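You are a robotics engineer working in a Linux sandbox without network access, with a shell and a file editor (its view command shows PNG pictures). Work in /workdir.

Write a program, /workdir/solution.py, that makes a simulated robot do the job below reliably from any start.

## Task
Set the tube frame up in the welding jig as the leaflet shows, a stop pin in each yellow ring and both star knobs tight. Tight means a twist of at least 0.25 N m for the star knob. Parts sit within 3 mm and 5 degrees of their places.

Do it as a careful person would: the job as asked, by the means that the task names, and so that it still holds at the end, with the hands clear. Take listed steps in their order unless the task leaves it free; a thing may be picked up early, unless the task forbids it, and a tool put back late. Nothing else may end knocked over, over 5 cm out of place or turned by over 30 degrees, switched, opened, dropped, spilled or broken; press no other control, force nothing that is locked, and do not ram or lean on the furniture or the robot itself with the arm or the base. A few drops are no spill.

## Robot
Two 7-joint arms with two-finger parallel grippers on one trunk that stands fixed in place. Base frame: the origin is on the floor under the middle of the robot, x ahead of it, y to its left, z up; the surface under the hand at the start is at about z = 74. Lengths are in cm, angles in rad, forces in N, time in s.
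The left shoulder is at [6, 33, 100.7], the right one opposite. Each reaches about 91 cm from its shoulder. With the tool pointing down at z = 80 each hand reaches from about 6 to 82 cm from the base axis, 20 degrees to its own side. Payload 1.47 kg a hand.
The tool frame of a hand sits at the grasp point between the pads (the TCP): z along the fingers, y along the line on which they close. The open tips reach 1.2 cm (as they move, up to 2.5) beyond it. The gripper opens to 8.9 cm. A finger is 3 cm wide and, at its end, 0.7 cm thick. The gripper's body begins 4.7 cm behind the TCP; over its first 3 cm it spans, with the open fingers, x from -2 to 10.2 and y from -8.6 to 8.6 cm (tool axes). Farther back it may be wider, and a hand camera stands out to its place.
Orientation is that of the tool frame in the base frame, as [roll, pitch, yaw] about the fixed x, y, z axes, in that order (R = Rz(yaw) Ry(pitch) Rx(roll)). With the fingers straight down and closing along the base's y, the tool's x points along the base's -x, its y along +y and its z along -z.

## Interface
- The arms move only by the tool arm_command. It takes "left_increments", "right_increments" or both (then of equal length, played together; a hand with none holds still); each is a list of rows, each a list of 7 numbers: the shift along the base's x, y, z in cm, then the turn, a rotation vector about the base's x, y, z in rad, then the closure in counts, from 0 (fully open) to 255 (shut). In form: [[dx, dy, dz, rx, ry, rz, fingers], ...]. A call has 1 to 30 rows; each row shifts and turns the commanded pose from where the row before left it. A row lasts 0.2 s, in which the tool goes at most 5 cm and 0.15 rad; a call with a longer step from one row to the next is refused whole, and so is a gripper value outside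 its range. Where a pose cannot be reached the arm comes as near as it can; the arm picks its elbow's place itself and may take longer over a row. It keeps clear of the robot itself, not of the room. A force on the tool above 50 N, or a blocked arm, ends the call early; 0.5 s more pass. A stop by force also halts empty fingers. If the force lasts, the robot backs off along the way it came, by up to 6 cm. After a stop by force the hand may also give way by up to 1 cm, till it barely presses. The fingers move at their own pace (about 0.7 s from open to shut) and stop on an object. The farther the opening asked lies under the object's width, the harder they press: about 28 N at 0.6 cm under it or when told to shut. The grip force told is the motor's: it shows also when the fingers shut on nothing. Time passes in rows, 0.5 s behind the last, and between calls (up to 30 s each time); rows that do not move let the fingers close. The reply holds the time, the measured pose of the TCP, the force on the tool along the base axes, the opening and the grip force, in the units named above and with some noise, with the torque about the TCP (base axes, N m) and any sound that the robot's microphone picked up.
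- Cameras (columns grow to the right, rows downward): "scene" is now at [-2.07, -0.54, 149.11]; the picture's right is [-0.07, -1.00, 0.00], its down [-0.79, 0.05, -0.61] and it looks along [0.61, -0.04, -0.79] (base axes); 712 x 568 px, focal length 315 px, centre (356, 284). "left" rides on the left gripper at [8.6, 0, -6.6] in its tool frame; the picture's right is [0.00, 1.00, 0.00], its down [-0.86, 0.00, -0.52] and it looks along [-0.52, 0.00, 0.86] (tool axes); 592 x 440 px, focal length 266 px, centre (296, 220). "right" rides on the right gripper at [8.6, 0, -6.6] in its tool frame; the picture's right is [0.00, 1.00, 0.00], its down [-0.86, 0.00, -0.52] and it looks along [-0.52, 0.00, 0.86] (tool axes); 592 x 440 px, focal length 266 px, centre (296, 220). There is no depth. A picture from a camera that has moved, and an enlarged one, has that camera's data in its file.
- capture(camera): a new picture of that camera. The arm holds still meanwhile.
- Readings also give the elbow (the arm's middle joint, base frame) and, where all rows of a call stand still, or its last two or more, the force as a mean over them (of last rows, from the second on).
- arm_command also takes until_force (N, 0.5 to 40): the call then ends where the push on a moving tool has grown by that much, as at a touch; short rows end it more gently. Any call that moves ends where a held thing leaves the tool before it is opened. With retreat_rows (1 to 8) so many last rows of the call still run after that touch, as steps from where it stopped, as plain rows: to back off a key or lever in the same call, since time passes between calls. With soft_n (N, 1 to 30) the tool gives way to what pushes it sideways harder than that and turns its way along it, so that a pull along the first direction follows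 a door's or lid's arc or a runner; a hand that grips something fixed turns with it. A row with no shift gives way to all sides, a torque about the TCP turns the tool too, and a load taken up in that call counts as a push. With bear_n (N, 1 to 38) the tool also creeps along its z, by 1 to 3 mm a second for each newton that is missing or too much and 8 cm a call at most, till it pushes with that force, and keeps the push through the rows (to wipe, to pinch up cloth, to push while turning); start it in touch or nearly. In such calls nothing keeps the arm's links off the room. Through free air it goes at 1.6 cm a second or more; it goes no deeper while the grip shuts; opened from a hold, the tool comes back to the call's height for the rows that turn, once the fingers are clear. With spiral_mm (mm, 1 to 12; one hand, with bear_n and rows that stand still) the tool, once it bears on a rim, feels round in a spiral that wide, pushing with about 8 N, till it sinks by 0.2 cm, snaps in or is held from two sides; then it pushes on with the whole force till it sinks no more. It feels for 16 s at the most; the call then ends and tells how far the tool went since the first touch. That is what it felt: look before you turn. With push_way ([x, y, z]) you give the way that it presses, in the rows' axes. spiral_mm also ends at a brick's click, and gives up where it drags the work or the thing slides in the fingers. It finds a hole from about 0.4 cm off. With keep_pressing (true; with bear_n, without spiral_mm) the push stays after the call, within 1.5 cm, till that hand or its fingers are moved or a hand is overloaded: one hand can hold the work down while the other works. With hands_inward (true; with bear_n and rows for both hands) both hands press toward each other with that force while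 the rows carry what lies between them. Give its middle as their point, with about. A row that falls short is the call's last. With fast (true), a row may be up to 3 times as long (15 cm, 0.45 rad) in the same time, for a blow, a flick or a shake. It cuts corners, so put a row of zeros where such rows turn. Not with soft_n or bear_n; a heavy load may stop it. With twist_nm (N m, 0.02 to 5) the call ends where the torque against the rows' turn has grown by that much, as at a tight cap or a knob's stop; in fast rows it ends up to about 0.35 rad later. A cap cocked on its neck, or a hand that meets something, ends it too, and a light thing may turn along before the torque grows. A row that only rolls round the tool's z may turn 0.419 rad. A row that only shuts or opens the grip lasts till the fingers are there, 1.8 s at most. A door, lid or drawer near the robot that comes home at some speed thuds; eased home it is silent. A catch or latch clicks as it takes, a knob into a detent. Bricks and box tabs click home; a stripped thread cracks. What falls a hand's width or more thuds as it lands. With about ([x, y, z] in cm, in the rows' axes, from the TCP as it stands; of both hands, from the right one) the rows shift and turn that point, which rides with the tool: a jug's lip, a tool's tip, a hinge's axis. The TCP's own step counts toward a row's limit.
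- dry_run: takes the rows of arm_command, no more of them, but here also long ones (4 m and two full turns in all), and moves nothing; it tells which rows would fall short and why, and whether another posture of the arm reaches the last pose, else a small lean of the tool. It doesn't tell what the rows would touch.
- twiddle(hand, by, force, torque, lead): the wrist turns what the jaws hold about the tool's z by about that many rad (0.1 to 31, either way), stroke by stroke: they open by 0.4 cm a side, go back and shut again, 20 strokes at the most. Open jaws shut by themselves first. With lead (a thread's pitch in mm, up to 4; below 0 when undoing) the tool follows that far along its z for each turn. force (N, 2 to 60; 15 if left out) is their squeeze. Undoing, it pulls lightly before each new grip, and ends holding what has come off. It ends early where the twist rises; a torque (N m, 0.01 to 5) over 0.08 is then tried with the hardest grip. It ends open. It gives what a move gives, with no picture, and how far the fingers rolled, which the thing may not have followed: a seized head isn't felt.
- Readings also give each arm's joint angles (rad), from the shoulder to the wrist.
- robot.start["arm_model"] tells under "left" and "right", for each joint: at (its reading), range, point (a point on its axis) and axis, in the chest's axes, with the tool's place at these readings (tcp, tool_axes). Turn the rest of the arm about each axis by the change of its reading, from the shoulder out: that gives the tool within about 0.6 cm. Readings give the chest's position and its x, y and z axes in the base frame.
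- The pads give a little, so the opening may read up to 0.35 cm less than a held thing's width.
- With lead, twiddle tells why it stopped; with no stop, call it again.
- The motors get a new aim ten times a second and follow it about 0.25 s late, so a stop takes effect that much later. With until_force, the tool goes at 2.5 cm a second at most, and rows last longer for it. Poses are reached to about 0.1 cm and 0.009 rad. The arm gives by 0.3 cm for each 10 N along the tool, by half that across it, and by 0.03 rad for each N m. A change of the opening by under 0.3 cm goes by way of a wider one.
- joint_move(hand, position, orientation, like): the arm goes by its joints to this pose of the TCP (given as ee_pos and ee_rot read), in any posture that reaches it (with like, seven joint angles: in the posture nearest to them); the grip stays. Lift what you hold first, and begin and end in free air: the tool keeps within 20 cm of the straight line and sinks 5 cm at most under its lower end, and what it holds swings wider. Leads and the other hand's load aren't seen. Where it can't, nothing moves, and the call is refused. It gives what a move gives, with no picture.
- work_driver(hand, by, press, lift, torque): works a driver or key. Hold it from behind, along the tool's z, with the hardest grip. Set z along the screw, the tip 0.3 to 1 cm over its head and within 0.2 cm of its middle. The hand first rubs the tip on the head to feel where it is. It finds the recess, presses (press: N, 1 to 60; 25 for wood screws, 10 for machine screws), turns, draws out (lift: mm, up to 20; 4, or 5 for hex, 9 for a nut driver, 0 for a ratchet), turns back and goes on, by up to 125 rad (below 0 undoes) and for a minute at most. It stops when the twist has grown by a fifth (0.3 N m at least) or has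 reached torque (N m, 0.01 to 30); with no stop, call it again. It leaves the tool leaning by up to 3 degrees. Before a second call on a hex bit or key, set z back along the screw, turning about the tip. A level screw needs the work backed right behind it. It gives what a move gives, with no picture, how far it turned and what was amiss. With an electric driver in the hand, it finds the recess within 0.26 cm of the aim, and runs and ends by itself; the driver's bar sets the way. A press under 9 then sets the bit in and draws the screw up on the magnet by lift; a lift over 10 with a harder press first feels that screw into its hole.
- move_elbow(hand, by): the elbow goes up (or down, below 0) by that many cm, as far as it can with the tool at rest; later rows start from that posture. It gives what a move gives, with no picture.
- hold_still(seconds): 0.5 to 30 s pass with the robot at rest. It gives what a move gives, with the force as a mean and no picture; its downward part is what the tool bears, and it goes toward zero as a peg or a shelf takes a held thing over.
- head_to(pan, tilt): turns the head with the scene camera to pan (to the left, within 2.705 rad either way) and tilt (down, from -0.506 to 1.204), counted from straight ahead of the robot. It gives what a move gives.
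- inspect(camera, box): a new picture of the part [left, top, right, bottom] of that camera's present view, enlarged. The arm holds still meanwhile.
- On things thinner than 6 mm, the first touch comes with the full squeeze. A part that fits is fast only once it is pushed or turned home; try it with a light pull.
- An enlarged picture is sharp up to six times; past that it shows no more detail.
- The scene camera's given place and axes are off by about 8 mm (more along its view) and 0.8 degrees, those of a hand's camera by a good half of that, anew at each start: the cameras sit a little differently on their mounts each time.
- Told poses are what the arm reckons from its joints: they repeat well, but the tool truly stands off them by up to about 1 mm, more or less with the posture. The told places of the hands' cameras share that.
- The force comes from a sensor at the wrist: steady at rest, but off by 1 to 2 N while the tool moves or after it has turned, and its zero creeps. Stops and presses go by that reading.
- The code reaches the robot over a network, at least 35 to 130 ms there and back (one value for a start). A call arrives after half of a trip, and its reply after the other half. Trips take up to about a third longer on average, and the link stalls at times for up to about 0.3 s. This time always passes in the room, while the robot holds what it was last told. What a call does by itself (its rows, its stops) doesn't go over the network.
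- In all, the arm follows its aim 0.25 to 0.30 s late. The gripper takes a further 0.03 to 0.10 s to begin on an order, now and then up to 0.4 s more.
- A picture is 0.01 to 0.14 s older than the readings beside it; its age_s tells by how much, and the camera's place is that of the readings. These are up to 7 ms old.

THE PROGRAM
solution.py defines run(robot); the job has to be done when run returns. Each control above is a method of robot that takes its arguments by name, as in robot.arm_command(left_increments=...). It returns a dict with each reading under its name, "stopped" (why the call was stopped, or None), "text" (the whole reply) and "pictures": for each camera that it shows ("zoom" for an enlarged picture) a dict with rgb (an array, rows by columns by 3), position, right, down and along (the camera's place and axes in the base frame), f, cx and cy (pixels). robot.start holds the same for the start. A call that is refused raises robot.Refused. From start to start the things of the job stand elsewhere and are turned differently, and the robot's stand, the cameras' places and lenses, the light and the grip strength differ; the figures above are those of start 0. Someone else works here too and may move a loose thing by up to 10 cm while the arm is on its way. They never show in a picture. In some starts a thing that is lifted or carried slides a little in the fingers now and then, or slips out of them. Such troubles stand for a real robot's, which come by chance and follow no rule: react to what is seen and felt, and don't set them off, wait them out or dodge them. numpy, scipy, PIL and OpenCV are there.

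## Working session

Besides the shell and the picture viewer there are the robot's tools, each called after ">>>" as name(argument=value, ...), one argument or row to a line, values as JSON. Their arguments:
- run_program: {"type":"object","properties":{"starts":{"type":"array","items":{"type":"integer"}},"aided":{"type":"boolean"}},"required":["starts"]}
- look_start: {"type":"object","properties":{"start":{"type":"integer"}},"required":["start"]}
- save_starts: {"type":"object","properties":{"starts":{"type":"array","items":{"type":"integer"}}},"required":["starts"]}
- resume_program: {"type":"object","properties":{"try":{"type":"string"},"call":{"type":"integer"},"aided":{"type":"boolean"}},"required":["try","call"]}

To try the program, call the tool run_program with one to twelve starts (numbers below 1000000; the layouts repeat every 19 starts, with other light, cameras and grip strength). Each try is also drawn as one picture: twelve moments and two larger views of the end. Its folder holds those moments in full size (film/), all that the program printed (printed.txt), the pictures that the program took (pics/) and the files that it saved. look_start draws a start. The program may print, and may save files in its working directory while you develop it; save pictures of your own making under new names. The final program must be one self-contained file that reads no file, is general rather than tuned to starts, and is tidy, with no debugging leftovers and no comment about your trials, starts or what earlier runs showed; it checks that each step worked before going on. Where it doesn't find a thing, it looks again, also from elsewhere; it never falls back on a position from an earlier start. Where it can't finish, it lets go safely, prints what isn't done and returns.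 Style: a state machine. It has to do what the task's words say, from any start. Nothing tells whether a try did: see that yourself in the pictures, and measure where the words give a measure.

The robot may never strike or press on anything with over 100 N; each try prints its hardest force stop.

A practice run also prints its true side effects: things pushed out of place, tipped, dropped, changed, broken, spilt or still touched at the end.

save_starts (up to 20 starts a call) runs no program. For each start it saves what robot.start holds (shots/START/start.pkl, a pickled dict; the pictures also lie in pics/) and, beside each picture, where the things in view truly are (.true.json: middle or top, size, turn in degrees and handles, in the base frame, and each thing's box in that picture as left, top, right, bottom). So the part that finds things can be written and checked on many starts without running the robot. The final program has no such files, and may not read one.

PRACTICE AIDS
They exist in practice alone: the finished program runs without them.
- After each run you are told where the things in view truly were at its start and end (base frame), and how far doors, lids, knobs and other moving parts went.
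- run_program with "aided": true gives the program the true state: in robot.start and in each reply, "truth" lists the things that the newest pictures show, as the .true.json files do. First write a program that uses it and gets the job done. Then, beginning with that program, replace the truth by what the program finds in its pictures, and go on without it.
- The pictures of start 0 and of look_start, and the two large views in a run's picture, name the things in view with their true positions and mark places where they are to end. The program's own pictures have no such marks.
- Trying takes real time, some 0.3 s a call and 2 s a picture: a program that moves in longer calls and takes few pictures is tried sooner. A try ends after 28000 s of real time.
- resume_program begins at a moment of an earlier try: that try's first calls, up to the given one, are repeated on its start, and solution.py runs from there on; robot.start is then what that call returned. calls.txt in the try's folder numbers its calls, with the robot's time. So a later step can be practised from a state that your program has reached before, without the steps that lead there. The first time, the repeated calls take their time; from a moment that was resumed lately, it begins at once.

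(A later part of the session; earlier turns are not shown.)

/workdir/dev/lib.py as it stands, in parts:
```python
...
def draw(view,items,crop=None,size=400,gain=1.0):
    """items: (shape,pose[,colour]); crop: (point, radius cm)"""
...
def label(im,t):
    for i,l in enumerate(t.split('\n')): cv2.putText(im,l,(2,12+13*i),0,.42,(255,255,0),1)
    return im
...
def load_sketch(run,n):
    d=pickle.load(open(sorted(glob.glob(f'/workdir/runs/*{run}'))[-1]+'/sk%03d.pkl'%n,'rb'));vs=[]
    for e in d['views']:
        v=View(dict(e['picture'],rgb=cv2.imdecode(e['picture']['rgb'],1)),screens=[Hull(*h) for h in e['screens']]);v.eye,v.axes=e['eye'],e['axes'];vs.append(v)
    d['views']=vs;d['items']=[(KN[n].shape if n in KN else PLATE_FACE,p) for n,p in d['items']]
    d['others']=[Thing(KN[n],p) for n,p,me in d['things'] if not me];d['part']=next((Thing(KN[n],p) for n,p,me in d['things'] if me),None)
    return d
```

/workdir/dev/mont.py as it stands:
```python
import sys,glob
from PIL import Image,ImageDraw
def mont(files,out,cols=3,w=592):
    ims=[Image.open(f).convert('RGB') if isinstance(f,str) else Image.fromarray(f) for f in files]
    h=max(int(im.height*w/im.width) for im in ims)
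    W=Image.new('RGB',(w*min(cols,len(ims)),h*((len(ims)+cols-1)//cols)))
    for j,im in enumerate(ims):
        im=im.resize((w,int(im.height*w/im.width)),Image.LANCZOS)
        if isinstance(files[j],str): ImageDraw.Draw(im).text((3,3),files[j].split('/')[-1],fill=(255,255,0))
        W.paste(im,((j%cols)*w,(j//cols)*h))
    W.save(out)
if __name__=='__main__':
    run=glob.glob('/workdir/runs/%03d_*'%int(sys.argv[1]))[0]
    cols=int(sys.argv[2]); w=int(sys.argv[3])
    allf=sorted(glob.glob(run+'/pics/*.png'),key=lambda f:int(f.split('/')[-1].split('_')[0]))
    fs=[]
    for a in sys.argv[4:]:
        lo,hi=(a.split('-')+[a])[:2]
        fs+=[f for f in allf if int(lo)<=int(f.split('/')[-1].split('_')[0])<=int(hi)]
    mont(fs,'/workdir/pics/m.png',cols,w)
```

>>> run_program(
  starts=[23,34,24,26,27,29,31,32,33,35],
)

```text
start 23: the program ran to its end; ended at 1754 s after 716 calls; force stops 0; side effects: none; picture: runs/018_start23/film.png
truly, at the start (base frame, cm): stop pin middle [73.7, 17.7, 75.2], turned -8.0 degrees; stop pin middle [43.9, 25.4, 76.0], turned 172.0 degrees; stop pin middle [50.1, 48.6, 76.0], turned 66.0 degrees; stop pin middle [48.6, 39.1, 76.0], turned 108.0 degrees; stop pin middle [57.3, 16.8, 75.2], turned 0.0 degrees; stop pin middle [77.8, 25.1, 76.0], turned 153.0 degrees; stop pin middle [69.3, 35.7, 76.0], turned 144.0 degrees; stop pin middle [34.0, 9.6, 76.0], turned -176.0 degrees; stop pin middle [62.6, 15.9, 76.0], turned -28.0 degrees; stop pin middle [77.8, 15.1, 76.0], turned -142.0 degrees; long mitred tube middle [59.2, -29.0, 75.2], turned -7.0 degrees; short mitred tube middle [43.0, -2.5, 75.2], turned -104.0 degrees; clamp bar middle [42.6, 32.9, 74.6], turned -85.0 degrees; long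 mitred tube middle [58.6, -35.8, 75.2], turned 1.0 degrees; short mitred tube middle [60.7, -51.5, 75.2], turned 109.0 degrees; clamp bar middle [69.3, 40.6, 74.6], turned 87.0 degrees
truly, at the end (base frame, cm): stop pin middle [61.5, -3.0, 77.0], turned -92.0 degrees; stop pin middle [56.5, -23.0, 77.0], turned 123.0 degrees; stop pin middle [51.5, 7.0, 77.0], turned 28.0 degrees; stop pin middle [66.5, 12.0, 77.0], turned 80.0 degrees; stop pin middle [66.5, -22.9, 77.0], turned 168.0 degrees; stop pin middle [61.5, -8.0, 77.0], turned 106.0 degrees; stop pin middle [56.5, 12.1, 77.0], turned 132.0 degrees; stop pin middle [51.5, -18.0, 77.0], turned 15.0 degrees; stop pin middle [71.5, 7.0, 77.0], turned -141.0 degrees; long mitred tube middle [53.9, -5.5, 78.4], turned -90.0 degrees; short mitred tube middle [61.5, -20.5, 78.4], turned 0.0 degrees; clamp bar middle [61.5, 2.0, 80.3], turned -90.0 degrees; long mitred tube middle [69.1, -5.5, 78.4], turned 90.0 degrees; short mitred tube middle [61.6, 9.5, 78.4], turned 0.0 degrees; clamp bar middle [61.5, -13.0, 80.3], turned 90.0 degrees; square-cut tube middle [61.6, -5.4, 78.4], turned 180.0 degrees
carry: the left arm was stopped: stopped in row 10 (left hand): the held thing left the tool; the commanded pose is now the measured one
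carry: TEST DROP short tube[-0.18 -22.59 6.22]
carry: the right arm was stopped: stopped in row 9 (right hand): the held thing left the tool; the commanded pose is now the measured one
carry: TEST DROP star knob[-0.50 16.49 8.33]
real 2806 clock 1752.8 moves 32

start 34: the program ran to its end; ended at 1246 s after 637 calls; force stops 0; side effects: none; picture: runs/018_start34/film.png
truly, at the start (base frame, cm): stop pin middle [40.5, -2.2, 76.0], turned -42.0 degrees; stop pin middle [36.6, 9.8, 76.0], turned 147.0 degrees; stop pin middle [41.3, 40.5, 76.0], turned -88.0 degrees; stop pin middle [71.9, 48.8, 76.0], turned 105.0 degrees; stop pin middle [75.5, 42.4, 76.0], turned -168.0 degrees; stop pin middle [64.0, 31.2, 76.0], turned -37.0 degrees; stop pin middle [76.9, 5.7, 76.0], turned 159.0 degrees; stop pin middle [33.3, 16.4, 76.0], turned -74.0 degrees; stop pin middle [77.4, 16.3, 76.0], turned -85.0 degrees; stop pin middle [68.7, 31.8, 75.5], turned 167.0 degrees; long mitred tube middle [64.5, -15.5, 75.2], turned 0.0 degrees; short mitred tube middle [48.3, -30.9, 75.2], turned -7.0 degrees; clamp bar middle [59.0, 47.7, 74.6], turned -99.0 degrees; long mitred tube middle [68.0, -21.2, 75.2], turned -178.0 degrees; short mitred tube middle [71.1, -37.7, 75.2], turned -130.0 degrees; clamp bar middle [56.8, 62.3, 74.6], turned -98.0 degrees
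truly, at the end (base frame, cm): stop pin middle [66.5, -8.0, 77.0], turned -71.0 degrees; stop pin middle [56.5, -8.0, 77.0], turned 124.0 degrees; stop pin middle [51.5, 22.0, 77.0], turned 9.0 degrees; stop pin middle [56.5, 27.1, 77.0], turned 125.0 degrees; stop pin middle [61.5, 7.0, 77.0], turned 124.0 degrees; stop pin middle [61.5, 12.0, 77.0], turned 171.0 degrees; stop pin middle [51.5, -3.0, 77.0], turned -115.0 degrees; stop pin middle [71.5, 22.1, 77.0], turned -97.0 degrees; stop pin middle [66.5, 27.1, 77.0], turned -11.0 degrees; long mitred tube middle [69.0, 9.5, 78.4], turned 90.0 degrees; short mitred tube middle [61.4, 24.6, 78.4], turned -179.0 degrees; clamp bar middle [61.5, 17.0, 80.3], turned -90.0 degrees; long mitred tube middle [54.0, 9.5, 78.4], turned -90.0 degrees; short mitred tube middle [61.5, -5.6, 78.4], turned 1.0 degrees; clamp bar middle [61.5, 2.0, 80.3], turned -90.0 degrees; square-cut tube middle [61.5, 9.5, 78.4], turned 0.0 degrees
grip: the fingers shut to 0.0 cm, which is not the stop pin
carry: TEST DROP long tube[-5.04 -8.34 9.94]
lower: cannot see how the long tube sits in the fingers
carry: TEST DROP cross tube[-5.66 -13.63 8.01]
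carry: TEST DROP star knob[2.80 5.77 9.77]
DEV LIMIT
Not done: 1 x star knob not in place
Not done: star knob not tight
real 2174 clock 1246.1 moves 26

start 24: the program ran to its end; ended at 956 s after 502 calls; force stops 0; side effects: none; picture: runs/018_start24/film.png
truly, at the start (base frame, cm): stop pin middle [80.7, 20.9, 76.0], turned -99.0 degrees; stop pin middle [54.4, 16.8, 75.2], turned 0.0 degrees; stop pin middle [69.0, 41.8, 76.0], turned 159.0 degrees; stop pin middle [40.4, 22.9, 76.0], turned -48.0 degrees; stop pin middle [89.1, 21.4, 76.0], turned -136.0 degrees; stop pin middle [50.8, 45.1, 76.0], turned -19.0 degrees; stop pin middle [41.4, 9.2, 76.0], turned 45.0 degrees; stop pin middle [45.2, 31.5, 76.0], turned 156.0 degrees; stop pin middle [38.0, 1.5, 76.0], turned 15.0 degrees; stop pin middle [68.9, 16.3, 76.0], turned 160.0 degrees; long mitred tube middle [61.2, -29.1, 75.2], turned -3.0 degrees; short mitred tube middle [36.6, -44.9, 75.2], turned 152.0 degrees; clamp bar middle [59.1, 31.8, 74.6], turned -87.0 degrees; long mitred tube middle [65.5, -36.5, 75.2], turned 0.0 degrees; short mitred tube middle [54.2, -52.2, 75.2], turned 39.0 degrees; clamp bar middle [40.3, 44.6, 74.6], turned -15.0 degrees
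truly, at the end (base frame, cm): stop pin middle [61.5, -8.0, 77.0], turned -161.0 degrees; stop pin middle [51.5, -18.0, 77.0], turned 145.0 degrees; stop pin middle [61.5, -3.0, 77.0], turned 72.0 degrees; stop pin middle [56.5, -23.0, 77.0], turned -90.0 degrees; stop pin middle [71.5, 7.0, 77.0], turned -162.0 degrees; stop pin middle [51.5, 7.0, 77.0], turned -58.0 degrees; stop pin middle [66.5, -23.0, 77.0], turned 16.0 degrees; stop pin middle [56.5, 12.1, 77.0], turned 144.0 degrees; stop pin middle [66.5, 12.0, 77.0], turned -124.0 degrees; long mitred tube middle [54.0, -5.4, 78.4], turned -90.0 degrees; short mitred tube middle [61.4, 9.5, 78.4], turned -180.0 degrees; clamp bar middle [59.1, 31.8, 74.6], turned -87.0 degrees; long mitred tube middle [69.1, -5.5, 78.4], turned 90.0 degrees; short mitred tube middle [61.5, -20.5, 78.4], turned 0.0 degrees; clamp bar middle [40.3, 44.6, 74.6], turned -15.0 degrees; square-cut tube middle [63.9, -16.6, 79.9], turned -27.0 degrees
carry: TEST DROP short tube[-1.60 -21.68 6.16]
carry: TEST DROP cross tube[0.57 -12.59 8.60]
DEV LIMIT
Not done: 1 x cross tube not in place
Not done: 2 x clamp bar not in place
Not done: 2 x star knob not in place
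real 1677 clock 955.5 moves 19

start 26: the program ran to its end; ended at 1486 s after 695 calls; force stops 0; side effects: none; picture: runs/018_start26/film.png
truly, at the start (base frame, cm): stop pin middle [73.6, 36.9, 76.0], turned -92.0 degrees; stop pin middle [40.2, 5.3, 76.0], turned -74.0 degrees; stop pin middle [40.7, 19.3, 76.0], turned -165.0 degrees; stop pin middle [40.3, 0.9, 76.0], turned 100.0 degrees; stop pin middle [46.9, 9.6, 76.0], turned 65.0 degrees; stop pin middle [46.1, 19.6, 76.0], turned 171.0 degrees; stop pin middle [46.5, 3.9, 76.0], turned 31.0 degrees; stop pin middle [75.6, 8.7, 76.0], turned 160.0 degrees; stop pin middle [81.7, 29.1, 76.0], turned -29.0 degrees; stop pin middle [66.5, 12.0, 77.0], turned -55.0 degrees; long mitred tube middle [49.0, -22.8, 75.2], turned -5.0 degrees; short mitred tube middle [51.1, -36.2, 75.2], turned 6.0 degrees; clamp bar middle [58.3, 36.6, 74.6], turned -92.0 degrees; long mitred tube middle [56.1, -30.3, 75.2], turned -1.0 degrees; short mitred tube middle [56.6, -43.8, 75.2], turned 2.0 degrees; clamp bar middle [52.6, 43.3, 74.6], turned -92.0 degrees
truly, at the end (base frame, cm): stop pin middle [51.5, 12.1, 77.0], turned -119.0 degrees; stop pin middle [61.5, -3.0, 77.0], turned -26.0 degrees; stop pin middle [66.5, -18.0, 77.0], turned 150.0 degrees; stop pin middle [56.5, -18.0, 77.0], turned 33.0 degrees; stop pin middle [56.5, 17.1, 77.0], turned 170.0 degrees; stop pin middle [51.5, -13.0, 77.0], turned 62.0 degrees; stop pin middle [66.5, 17.1, 77.0], turned 147.0 degrees; stop pin middle [61.5, 2.0, 77.0], turned -116.0 degrees; long mitred tube middle [53.9, -0.5, 78.4], turned -90.0 degrees; short mitred tube middle [61.6, -15.4, 78.4], turned 0.0 degrees; clamp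 bar middle [61.5, 6.9, 80.3], turned -90.0 degrees; long mitred tube middle [69.1, -0.5, 78.4], turned 90.0 degrees; short mitred tube middle [61.5, 14.6, 78.4], turned 0.0 degrees; clamp bar middle [61.5, -7.9, 80.3], turned -90.0 degrees; square-cut tube middle [61.4, -0.5, 78.4], turned 180.0 degrees; star knob middle [61.5, -8.0, 82.9], turned 72.0 degrees
carry: TEST DROP short tube[-1.76 -25.61 5.33]
carry: TEST DROP clamp bar[-1.15 12.18 8.57]
carry: TEST DROP star knob[-0.17 13.05 8.66]
tighten: the star knob is not screwed down
DEV LIMIT
Not done: 1 x star knob not in place
Not done: star knob not tight
real 2335 clock 1486.2 moves 27

start 27: the program ran to its end; ended at 2043 s after 858 calls; force stops 0; side effects: none; picture: runs/018_start27/film.png
truly, at the start (base frame, cm): stop pin middle [43.2, 15.3, 75.2], turned -103.0 degrees; stop pin middle [74.6, 10.2, 76.0], turned -165.0 degrees; stop pin middle [60.4, 38.2, 76.0], turned -127.0 degrees; stop pin middle [49.9, 7.3, 75.2], turned 180.0 degrees; stop pin middle [31.9, 4.9, 76.0], turned 69.0 degrees; stop pin middle [48.2, 36.5, 76.0], turned 95.0 degrees; stop pin middle [63.3, 16.5, 76.8], turned -90.0 degrees; stop pin middle [69.8, 6.8, 75.2], turned -2.0 degrees; stop pin middle [87.5, 10.1, 76.0], turned -93.0 degrees; stop pin middle [69.3, 26.4, 76.0], turned 133.0 degrees; long mitred tube middle [47.7, -39.2, 75.2], turned 0.0 degrees; short mitred tube middle [56.1, -52.9, 75.2], turned 1.0 degrees; clamp bar middle [48.2, 22.6, 74.6], turned -86.0 degrees; long mitred tube middle [73.0, -45.9, 75.2], turned -8.0 degrees; short mitred tube middle [48.4, -65.2, 75.2], turned 94.0 degrees; clamp bar middle [55.5, 27.9, 74.6], turned -88.0 degrees
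truly, at the end (base frame, cm): stop pin middle [66.5, -33.0, 77.0], turned 55.0 degrees; stop pin middle [66.5, 2.0, 77.0], turned -152.0 degrees; stop pin middle [56.6, -33.0, 77.0], turned 11.0 degrees; stop pin middle [56.5, 2.0, 77.0], turned 73.0 degrees; stop pin middle [51.5, -3.0, 77.0], turned -121.0 degrees; stop pin middle [61.5, -12.9, 77.0], turned 48.0 degrees; stop pin middle [51.5, -28.0, 77.0], turned -147.0 degrees; stop pin middle [61.5, -18.0, 77.0], turned 88.0 degrees; long mitred tube middle [69.0, -15.5, 78.4], turned 90.0 degrees; short mitred tube middle [61.5, -30.5, 78.4], turned 0.0 degrees; clamp bar middle [61.5, -22.9, 80.3], turned -90.0 degrees; long mitred tube middle [54.0, -15.5, 78.4], turned -90.0 degrees; short mitred tube middle [61.4, -0.5, 78.4], turned -180.0 degrees; clamp bar middle [61.6, -8.0, 80.3], turned -90.0 degrees; square-cut tube middle [61.4, -15.5, 78.4], turned -180.0 degrees; star knob middle [61.5, -8.0, 82.1], turned -109.0 degrees
carry: the right arm was stopped: stopped in row 16 (right hand): the held thing left the tool; the commanded pose is now the measured one
carry: the right arm was stopped: stopped in row 14 (right hand): the held thing left the tool; the commanded pose is now the measured one
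carry: TEST DROP long tube[-8.72 -4.50 6.24]
approach: the long tube is not where it was seen
approach: the long tube is not where it was seen
carry: TEST DROP short tube[-0.90 -18.34 6.13]
carry: TEST DROP clamp bar[-4.06 19.83 7.37]
grip: the left arm was stopped: stopped in row 8 (left hand): the held thing left the tool; the commanded pose is now the measured one
real 3140 clock 2042.5 moves 39

start 29: the program ran to its end; ended at 1631 s after 680 calls; force stops 0; side effects: none; picture: runs/018_start29/film.png
truly, at the start (base frame, cm): stop pin middle [51.5, 28.6, 76.8], turned -87.0 degrees; stop pin middle [38.7, 11.8, 75.2], turned -79.0 degrees; stop pin middle [39.5, 0.4, 76.0], turned 101.0 degrees; stop pin middle [45.1, 21.8, 76.0], turned 154.0 degrees; stop pin middle [76.3, 17.7, 76.0], turned 137.0 degrees; stop pin middle [42.5, -2.2, 76.0], turned 76.0 degrees; stop pin middle [36.0, 38.2, 76.0], turned 99.0 degrees; stop pin middle [36.4, 29.9, 76.0], turned -164.0 degrees; stop pin middle [88.7, 32.1, 76.0], turned -135.0 degrees; stop pin middle [73.2, 35.7, 76.0], turned -154.0 degrees; long mitred tube middle [71.3, -25.3, 75.2], turned -3.0 degrees; short mitred tube middle [54.3, -46.0, 75.2], turned 97.0 degrees; clamp bar middle [56.9, 37.7, 74.6], turned -88.0 degrees; long mitred tube middle [66.1, -33.3, 75.2], turned 0.0 degrees; short mitred tube middle [31.6, -19.7, 75.2], turned -60.0 degrees; clamp bar middle [47.2, 50.4, 74.6], turned 121.0 degrees
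truly, at the end (base frame, cm): stop pin middle [61.5, -3.0, 77.0], turned -147.0 degrees; stop pin middle [71.5, -13.0, 77.0], turned 67.0 degrees; stop pin middle [66.5, 17.0, 77.0], turned 131.0 degrees; stop pin middle [61.5, 2.0, 77.0], turned 94.0 degrees; stop pin middle [71.5, 12.0, 77.0], turned 123.0 degrees; stop pin middle [56.5, -18.0, 77.0], turned -85.0 degrees; stop pin middle [51.5, 12.0, 77.0], turned 79.0 degrees; stop pin middle [56.5, 17.0, 77.0], turned 177.0 degrees; stop pin middle [66.5, -18.0, 77.0], turned 115.0 degrees; stop pin middle [51.5, -13.0, 77.0], turned 119.0 degrees; long mitred tube middle [54.0, -0.5, 78.4], turned -90.0 degrees; short mitred tube middle [61.5, 14.4, 78.4], turned 180.0 degrees; clamp bar middle [61.6, -8.0, 80.3], turned -90.0 degrees; long mitred tube middle [69.0, -0.5, 78.4], turned 90.0 degrees; short mitred tube middle [61.6, -15.5, 78.4], turned 0.0 degrees; clamp bar middle [61.5, 7.0, 80.3], turned 90.0 degrees
carry: TEST DROP stop pin[11.45 0.02 5.85]
carry: TEST DROP long tube[6.84 -7.19 6.08]
carry: TEST DROP cross tube[5.83 -15.64 6.85]
grip: the fingers shut to 0.0 cm, which is not the cross tube
real 2515 clock 1630.0 moves 31

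start 31: the program ran to its end; ended at 992 s after 520 calls; force stops 0; side effects: none; picture: runs/018_start31/film.png
truly, at the start (base frame, cm): stop pin middle [41.6, 34.7, 76.0], turned -107.0 degrees; stop pin middle [44.9, 10.0, 76.0], turned -12.0 degrees; stop pin middle [37.0, 15.4, 76.0], turned -171.0 degrees; stop pin middle [42.7, 21.8, 76.0], turned -139.0 degrees; stop pin middle [51.5, 11.2, 76.0], turned 163.0 degrees; stop pin middle [47.1, -10.9, 76.0], turned -68.0 degrees; stop pin middle [40.3, -11.6, 76.0], turned 155.0 degrees; stop pin middle [76.6, 31.9, 76.0], turned 175.0 degrees; stop pin middle [70.2, 30.7, 76.0], turned 162.0 degrees; stop pin middle [77.1, 20.8, 76.0], turned -109.0 degrees; long mitred tube middle [54.2, -36.1, 75.2], turned 0.0 degrees; short mitred tube middle [69.4, -62.9, 75.2], turned -44.0 degrees; clamp bar middle [56.3, 27.5, 74.6], turned -81.0 degrees; long mitred tube middle [62.6, -41.7, 75.2], turned 1.0 degrees; short mitred tube middle [54.0, -47.8, 75.2], turned 180.0 degrees; clamp bar middle [55.1, 37.2, 74.6], turned 90.0 degrees
truly, at the end (base frame, cm): stop pin middle [51.5, 2.0, 77.0], turned -130.0 degrees; stop pin middle [66.5, 7.1, 77.0], turned -11.0 degrees; stop pin middle [66.5, -28.0, 77.0], turned 166.0 degrees; stop pin middle [61.5, -13.0, 77.0], turned 151.0 degrees; stop pin middle [56.5, -28.0, 77.0], turned -68.0 degrees; stop pin middle [51.5, -23.0, 77.0], turned 138.0 degrees; stop pin middle [61.5, -8.0, 77.0], turned 80.0 degrees; stop pin middle [56.5, 7.1, 77.0], turned 126.0 degrees; long mitred tube middle [54.0, -10.5, 78.4], turned -90.0 degrees; short mitred tube middle [61.5, -25.4, 78.4], turned 0.0 degrees; clamp bar middle [61.5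, -2.9, 80.3], turned -90.0 degrees; long mitred tube middle [69.0, -10.5, 78.4], turned 90.0 degrees; clamp bar middle [60.3, 4.3, 80.3], turned 88.0 degrees; square-cut tube middle [61.5, -10.4, 78.4], turned 0.0 degrees; star knob middle [73.1, 39.3, 75.2], turned 175.0 degrees; star knob middle [85.4, 22.8, 75.2], turned -42.0 degrees
carry: TEST DROP stop pin[2.72 7.01 9.90]
carry: TEST DROP clamp bar[-1.21 14.84 8.17]
DEV LIMIT
Not done: 1 x clamp bar not in place
Not done: 2 x star knob not in place
real 1595 clock 992.3 moves 19

start 32: the program ran to its end; ended at 1092 s after 424 calls; force stops 0; side effects: none; picture: runs/018_start32/film.png
truly, at the start (base frame, cm): stop pin middle [47.3, 5.5, 76.0], turned -85.0 degrees; stop pin middle [48.6, 43.1, 76.0], turned 127.0 degrees; stop pin middle [38.8, 16.4, 76.0], turned -101.0 degrees; stop pin middle [40.5, 22.7, 76.0], turned -125.0 degrees; stop pin middle [40.4, 10.5, 76.0], turned -141.0 degrees; stop pin middle [64.2, 22.3, 76.0], turned 34.0 degrees; stop pin middle [32.0, 23.3, 76.0], turned 1.0 degrees; stop pin middle [64.8, 47.8, 76.0], turned -6.0 degrees; stop pin middle [78.1, 10.6, 76.0], turned 153.0 degrees; stop pin middle [77.4, 46.5, 76.0], turned 72.0 degrees; long mitred tube middle [75.0, -36.7, 75.2], turned 2.0 degrees; short mitred tube middle [42.1, -2.7, 75.2], turned 90.0 degrees; clamp bar middle [58.3, 37.6, 74.6], turned -84.0 degrees; long mitred tube middle [69.2, -30.0, 75.2], turned -4.0 degrees; short mitred tube middle [60.1, -48.6, 75.2], turned 42.0 degrees; clamp bar middle [52.9, 51.9, 74.6], turned -109.0 degrees
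truly, at the end (base frame, cm): stop pin middle [71.5, -13.0, 77.0], turned -68.0 degrees; stop pin middle [51.5, 12.0, 77.0], turned 81.0 degrees; stop pin middle [61.5, 2.0, 77.0], turned -103.0 degrees; stop pin middle [51.5, -13.0, 77.0], turned -154.0 degrees; stop pin middle [56.5, 17.0, 77.0], turned -116.0 degrees; stop pin middle [71.5, 12.0, 77.0], turned 109.0 degrees; stop pin middle [66.5, -18.0, 77.0], turned -41.0 degrees; stop pin middle [66.5, 17.0, 77.0], turned -35.0 degrees; stop pin middle [56.5, -18.0, 77.0], turned 28.0 degrees; stop pin middle [59.2, 3.3, 78.4], turned 172.0 degrees; long mitred tube middle [75.0, -36.7, 75.2], turned 2.0 degrees; short mitred tube middle [42.1, -2.7, 75.2], turned 90.0 degrees; clamp bar middle [58.3, 37.6, 74.6], turned -84.0 degrees; long mitred tube middle [69.2, -30.0, 75.2], turned -4.0 degrees; short mitred tube middle [60.1, -48.6, 75.2], turned 42.0 degrees; clamp bar middle [52.9, 51.9, 74.6], turned -109.0 degrees
carry: TEST DROP stop pin[-7.61 4.18 5.89]
grip: the left arm was stopped: stopped in row 8 (left hand): the held thing left the tool; the commanded pose is now the measured one
approach: the stop pin is not where it was seen
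approach: the stop pin is not where it was seen
DEV LIMIT
Not done: 1 x stop pin not in place
Not done: 2 x long tube not in place
Not done: 2 x short tube not in place
Not done: 1 x cross tube not in place
Not done: 2 x clamp bar not in place
Not done: 2 x star knob not in place
real 2005 clock 1091.6 moves 15

start 33: the program ran to its end; ended at 1043 s after 535 calls; force stops 0; side effects: none; picture: runs/018_start33/film.png
truly, at the start (base frame, cm): stop pin middle [76.9, 42.3, 76.0], turned -44.0 degrees; stop pin middle [45.8, 42.1, 76.0], turned 44.0 degrees; stop pin middle [44.4, 48.0, 76.0], turned -21.0 degrees; stop pin middle [40.5, 14.7, 76.0], turned 50.0 degrees; stop pin middle [75.6, 18.5, 76.0], turned 78.0 degrees; stop pin middle [77.4, 47.1, 76.0], turned -21.0 degrees; stop pin middle [51.5, 52.0, 76.0], turned 112.0 degrees; stop pin middle [43.6, -4.2, 76.0], turned 112.0 degrees; stop pin middle [71.9, 43.9, 76.0], turned 16.0 degrees; stop pin middle [89.6, 35.5, 76.0], turned -63.0 degrees; long mitred tube middle [62.3, -26.4, 75.2], turned 0.0 degrees; short mitred tube middle [53.5, -37.3, 75.2], turned -2.0 degrees; clamp bar middle [58.9, 37.6, 74.6], turned -100.0 degrees; long mitred tube middle [64.6, -32.0, 75.2], turned -1.0 degrees; short mitred tube middle [56.2, -49.1, 75.2], turned 32.0 degrees; clamp bar middle [59.3, 44.7, 74.6], turned -94.0 degrees
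truly, at the end (base frame, cm): stop pin middle [56.5, -18.0, 77.0], turned -79.0 degrees; stop pin middle [61.5, 2.1, 77.0], turned -34.0 degrees; stop pin middle [66.5, 17.1, 77.0], turned -121.0 degrees; stop pin middle [66.5, -18.0, 77.0], turned 5.0 degrees; stop pin middle [71.5, 12.0, 77.0], turned 47.0 degrees; stop pin middle [61.5, -3.0, 77.0], turned -125.0 degrees; stop pin middle [51.5, -12.9, 77.0], turned 33.0 degrees; stop pin middle [71.5, -13.0, 77.0], turned 94.0 degrees; stop pin middle [51.5, 12.0, 77.0], turned 8.0 degrees; stop pin middle [56.5, 17.0, 77.0], turned -12.0 degrees; long mitred tube middle [53.9, -0.5, 78.4], turned -90.0 degrees; short mitred tube middle [61.5, -15.5, 78.4], turned 0.0 degrees; clamp bar middle [61.5, -8.0, 80.3], turned -90.0 degrees; long mitred tube middle [69.0, -0.5, 78.4], turned 90.0 degrees; short mitred tube middle [61.5, 14.5, 78.4], turned -180.0 degrees; clamp bar middle [61.5, 7.0, 80.3], turned -90.0 degrees
carry: TEST DROP stop pin[-6.73 -10.97 6.18]
carry: TEST DROP cross tube[1.42 -14.11 6.96]
carry: TEST DROP star knob[5.48 13.99 7.70]
DEV LIMIT
Not done: 1 x star knob not in place
Not done: star knob not tight
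real 1745 clock 1043.0 moves 22

start 35: the program ran to its end; ended at 1347 s after 583 calls; force stops 0; side effects: none; picture: runs/018_start35/film.png
truly, at the start (base frame, cm): stop pin middle [42.2, 4.0, 76.0], turned 152.0 degrees; stop pin middle [76.5, 25.9, 76.0], turned 122.0 degrees; stop pin middle [34.5, 7.5, 76.0], turned -76.0 degrees; stop pin middle [33.1, 29.2, 76.0], turned -178.0 degrees; stop pin middle [43.0, 23.5, 76.0], turned 6.0 degrees; stop pin middle [69.9, 37.7, 76.0], turned 170.0 degrees; stop pin middle [35.2, 20.3, 76.0], turned 149.0 degrees; stop pin middle [64.6, 49.8, 76.0], turned 54.0 degrees; stop pin middle [87.9, 31.0, 76.0], turned 122.0 degrees; stop pin middle [44.8, 42.7, 76.0], turned -116.0 degrees; long mitred tube middle [68.2, -24.7, 75.2], turned 0.0 degrees; short mitred tube middle [55.0, -40.1, 75.2], turned -23.0 degrees; clamp bar middle [56.2, 36.4, 74.6], turned -90.0 degrees; long mitred tube middle [64.5, -31.3, 75.2], turned 0.0 degrees; short mitred tube middle [32.5, -16.0, 75.2], turned -59.0 degrees; clamp bar middle [60.3, 43.0, 74.6], turned -89.0 degrees
truly, at the end (base frame, cm): stop pin middle [51.5, 12.0, 77.0], turned 146.0 degrees; stop pin middle [56.5, 17.0, 77.0], turned 101.0 degrees; stop pin middle [56.5, -18.0, 77.0], turned 140.0 degrees; stop pin middle [51.5, -13.0, 77.0], turned -27.0 degrees; stop pin middle [61.5, -3.0, 77.0], turned 108.0 degrees; stop pin middle [66.5, -18.0, 77.0], turned 103.0 degrees; stop pin middle [61.5, 2.0, 77.0], turned -42.0 degrees; stop pin middle [66.5, 17.0, 77.0], turned -144.0 degrees; long mitred tube middle [54.0, -0.4, 78.4], turned -90.0 degrees; short mitred tube middle [61.5, 14.6, 78.4], turned 0.0 degrees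; clamp bar middle [61.5, 7.0, 80.3], turned -90.0 degrees; long mitred tube middle [69.0, -0.5, 78.4], turned 90.0 degrees; short mitred tube middle [61.5, -15.5, 78.4], turned 0.0 degrees; clamp bar middle [61.5, -8.0, 80.3], turned -90.0 degrees; square-cut tube middle [61.5, -0.5, 78.4], turned 0.0 degrees; star knob middle [61.5, 7.0, 82.1], turned -108.0 degrees
carry: TEST DROP stop pin[4.30 6.65 6.75]
carry: TEST DROP short tube[-1.41 -20.45 6.22]
carry: TEST DROP clamp bar[-2.18 -2.52 8.59]
approach: the clamp bar is not where it was seen
real 2177 clock 1346.8 moves 25
```

```bash
cd /workdir; for s in 34 26 33 24 31 32; do echo "#### $s"; f=runs/018_start$s/trace.txt; n=$(grep -n "TEST DROP" $f | tail -1 | cut -d: -f1); tail -n +$n $f | grep -E "^(!!|sketch.*survey|found|around.*\(|move|pluck|examined|== (SEEK|SHOVE|PLUCK|RESEAT|TIGHTEN)|twiddle|tightened|lost \()" | sed -E 's/\((leaflet|pin rack)[^)]*\)//g; s/\([a-z ]*\[[^]]* -[12]\.[0-9]*\] 1.00 [0-9.]*\)//g; s/ +/ /g; s/0\.00/0/g' | cut -c1-190 | if [ $s = 32 ]; then tail -32; else head -16; fi; done
```

```text
#### 34
!! carry: TEST DROP star knob[2.80 5.77 9.77]
sketch 72 survey
found 
move star knob left 0.88 True [15.23 24.89 -1.50] [0 0 1.00] to [0 7.50 6.10] [0 0 1.00]
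examined [-0.09 -0.03 0 0 0 0.46] 0.75 0.50 1.00
sketch 77 survey
found 
== SEEK 1143.80
around [15.00 8.00 -3.25] ([3.92 4.81 1.98] [0.68 0.67 0.29] 0.43)
around [15.00 -12.00 -3.25] ([6.79 1.31 4.40] [0.88 0.01 -0.48] 0.33)
around [-5.00 0 -3.25] ([3.99 4.28 2.09] [-0.38 -0.87 0.32] 0.67)
== SEEK 1194.20
around [15.00 8.00 -3.25] ([3.68 4.97 1.98] [0.27 0.44 0.85] 0.39)
around [-5.00 0 -3.25] ([4.00 4.26 2.05] [-0.38 -0.87 0.32] 0.66)
!! DEV LIMIT
!! Not done: 1 x star knob not in place
#### 26
!! carry: TEST DROP star knob[-0.17 13.05 8.66]
sketch 81 survey
found (star knob [0.99 10.14 1.98] 0.64 0.52)
move star knob left 1.15 True [15.40 21.04 -1.50] [0 0 1.00] to [0 7.50 6.10] [0 0 1.00]
examined [-0.13 -0.05 0 0 0 -0.32] 0.75 0.50 1.00
move star knob left 15.94 False [0.99 10.14 1.98] [0.20 -0.75 0.64] to [-20 0 -1.12] [0 -1.00 0]
examined [-0.04 -0.04 -0.01 1.93 2.14 0.97] 0.78 0.52 0.90
move star knob left 3.91 True [-20 0 -1.12] [-0 -1.00 0] to [0 -7.50 6.10] [0 0 1.00]
examined [0.75 -0.06 0.04 -1.85 17.96 0.62] 0.82 0.55 2.00
== TIGHTEN 1208.20
twiddle it turns too hard, or the strokes slip, at about 0.28 N m 3.98 [-0.02 7.54 7.62] [0.01 -0.03 -0.01]
twiddle it turns too hard, or the strokes slip, at about 0.26 N m 2.09 [-0.04 7.53 7.60] [0.02 -0.02 0]
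twiddle it turns too hard, or the strokes slip, at about 0.29 N m 3.28 [-0.02 7.54 7.51] [-0.01 -0.01 0]
twiddle it turns too hard, or the strokes slip, at about 0.30 N m 8.74 [-0 7.46 7.44] [0.03 -0.02 0]
twiddle it turns too hard, or the strokes slip, at about 0.27 N m 3.28 [-0.05 7.53 7.36] [0.02 -0.09 -0.01]
twiddle it turns too hard, or the strokes slip, at about 0.32 N m 2.50 [-0.02 7.50 7.36] [0.04 -0.03 0.01]
#### 33
!! carry: TEST DROP star knob[5.48 13.99 7.70]
sketch 73 survey
found 
move star knob left 4.09 True [26.68 21.86 -1.50] [0 0 1.00] to [0 -7.50 6.10] [0 0 1.00]
examined [-0.06 -0.04 0 0 0 0.83] 0.83 0.55 1.00
sketch 78 survey
found 
== SEEK 1004.90
around [0 25.00 -3.25] ([5.68 13.75 4.17] [0 0 1.00] 0.63)
!! DEV LIMIT
!! Not done: 1 x star knob not in place
!! Not done: star knob not tight
#### 24
!! carry: TEST DROP cross tube[0.57 -12.59 8.60]
sketch 54 survey
found 
== SEEK 802.00
sketch 67 survey
found 
== SEEK 877.90
sketch 80 survey
found 
!! DEV LIMIT
!! Not done: 1 x cross tube not in place
!! Not done: 2 x clamp bar not in place
!! Not done: 2 x star knob not in place
#### 31
!! carry: TEST DROP clamp bar[-1.21 14.84 8.17]
sketch 54 survey
found 
move clamp bar left 1.34 True [-5.20 37.93 -2.65] [0 0 1.00] to [0 7.50 3.00] [0 0 1.00]
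examined [-0 0 0 0 0 -0.01] 0.86 0.83 1.00
sketch 58 survey
found 
== SEEK 848.80
sketch 71 survey
found 
== SEEK 921.30
around [-5.00 0 -3.25] ([-2.05 14.78 3.02] [0 0 1.00] 0.34)
!! DEV LIMIT
!! Not done: 1 x clamp bar not in place
!! Not done: 2 x star knob not in place
#### 32
move stop pin left 19.57 False [19.31 2.03 -1.24] [0.66 -0.01 0.75] to [-24.00 9.00 -2.07] [0.71 0.71 0]
examined [1.79 -0.07 -1.97 0.36 -11.10 -0.54] 0.22 0.15 0.95
around [19.31 2.03 -1.24] ([21.45 -22.92 -1.53] [0.78 0.43 -0.45] 0.46)
!! approach: the stop pin is not where it was seen
sketch 40 survey
found 
== SEEK 700
around [0 25.00 -3.25] ([-10.33 10.32 1.83] [0.65 -0.01 -0.76] 0.35)
around [0 -27.00 -3.25] ([12.09 -19.57 1.34] [-0.96 -0 -0.28] 0.41)
around [26.00 -32.00 -3.25] ([11.42 -28.78 0.39] [0.08 0.99 0.11] 0.40)
around [-24.00 -42.00 -3.25] ([-20.10 -37.79 0.40] [-0.65 0.67 0.36] 0.37)
move stop pin right 15.52 False [12.09 -19.57 1.34] [-0.96 -0 -0.28] to [-26.00 0 -2.07] [-0 -1.00 0]
examined [0.56 0.68 -1.84 -0.82 9.44 2.78] 0.18 0.12 1.75
around [12.09 -19.57 1.34] ([-0.45 2.93 3.32] [0.67 -0.67 -0.34] 0.41)
!! approach: the stop pin is not where it was seen
sketch 55 survey
found 
== SEEK 910.70
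around [0 25.00 -3.25] ([-7.13 19.58 1.99] [-0.66 0.04 0.75] 0.34)
around [26.00 32.00 -3.25] ([20.09 18.53 -1.57] [0.94 0.02 -0.34] 0.39)
around [5.00 50 -3.25] ([-7.60 38.93 -0.43] [-0.74 0.29 0.61] 0.33)
around [-5.00 0 -3.25] ([-2.47 18.17 1.96] [-0 -0.74 -0.67] 0.37)
around [0 -27.00 -3.25] ([-10.15 -7.92 2.01] [0.67 0.01 -0.74] 0.34)
around [26.00 -32.00 -3.25] ([20.15 -10.38 -1.46] [0.95 0 -0.31] 0.40)
around [-24.00 -42.00 -3.25] ([-20.09 -37.76 0.36] [-0.65 0.67 0.35] 0.34)
!! DEV LIMIT
!! Not done: 1 x stop pin not in place
!! Not done: 2 x long tube not in place
!! Not done: 2 x short tube not in place
!! Not done: 1 x cross tube not in place
!! Not done: 2 x clamp bar not in place
!! Not done: 2 x star knob not in place
```

```bash
cd /workdir && cat > dev/crop.py <<'E'
"""crops: width run:n:x,y,z,r[:view] ..."""
from lib import *
ims=[]
for a in sys.argv[3:]:
    r,n,c,*k=a.split(':');d=load_sketch(r,int(n));c=list(map(float,c.split(',')))
    ims.append(label(draw(d['views'][int(k[0]) if k else 0],[],(c[:3],c[3]),int(sys.argv[2]),1.2),a))
mont(ims,'pics/m.png',int(sys.argv[1]),int(sys.argv[2]))
E
tail -n 45 runs/018_start26/trace.txt | grep -E "^(!!|sketch.*(survey|tight)|found|around.*\(|tightened|lost)" | cut -c1-250;  grep -E "^(lowered|rests|spiral|sketch.*(rests|tight)|tightened)" runs/018_start26/trace.txt | tail -9; python3 dev/crop.py 4 380 018_start34:77:4,4,2,7 018_start26:81:1,10,2,7 018_start33:78:5.7,13.7,4,7 018_start24:54:2.4,-11,2.6,10 018_start31:58:-1.2,14.8,3,12 018_start32:40:-2.3,3.8,1,7 018_start24:61:2.4,-11,2.6,10 018_start32:47:-2.3,3.8,1,7
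```

```text
sketch 91 survey
found (leaflet [20.34 -0.52 -3.25] 1.00 0.70) (pin rack [-1.48 29.02 -0.35] 1.00 0.67) (star knob [-3.20 4.13 1.78] 0.69 0.53)
around [-5.00 0.00 -3.25] ([-3.39 4.14 1.84] [0.07 -0.70 0.71] 0.67)
!! DEV LIMIT
!! Not done: 1 x star knob not in place
!! Not done: star knob not tight
lowered star knob 0 stay -0.20 [0.30 0.50 0.10] [-0.02 0.01 0.05 0.04 -0.10 -0.01]
rests star knob [0.00 0.00 0.07 0.00 -0.00 0.19] 0.70 0.47 1.75
sketch 84 rests
lowered star knob 0 stay -0.20 [-0.10 -0.10 0.60] [0.05 -0.05 0.13 0.10 0.18 -0.05]
lowered star knob 0 stay -0.20 [-0.20 0.30 0.30] [-0.05 0.02 0.22 0.05 -0.05 0.06]
rests star knob [-0.13 0.01 0.18 -0.00 0.00 1.60] 0.62 0.41 1.79
sketch 89 rests
tightened [-0.04 -0.07 -0.27 0.00 -0.00 1.18] 0.12
sketch 90 tight
```

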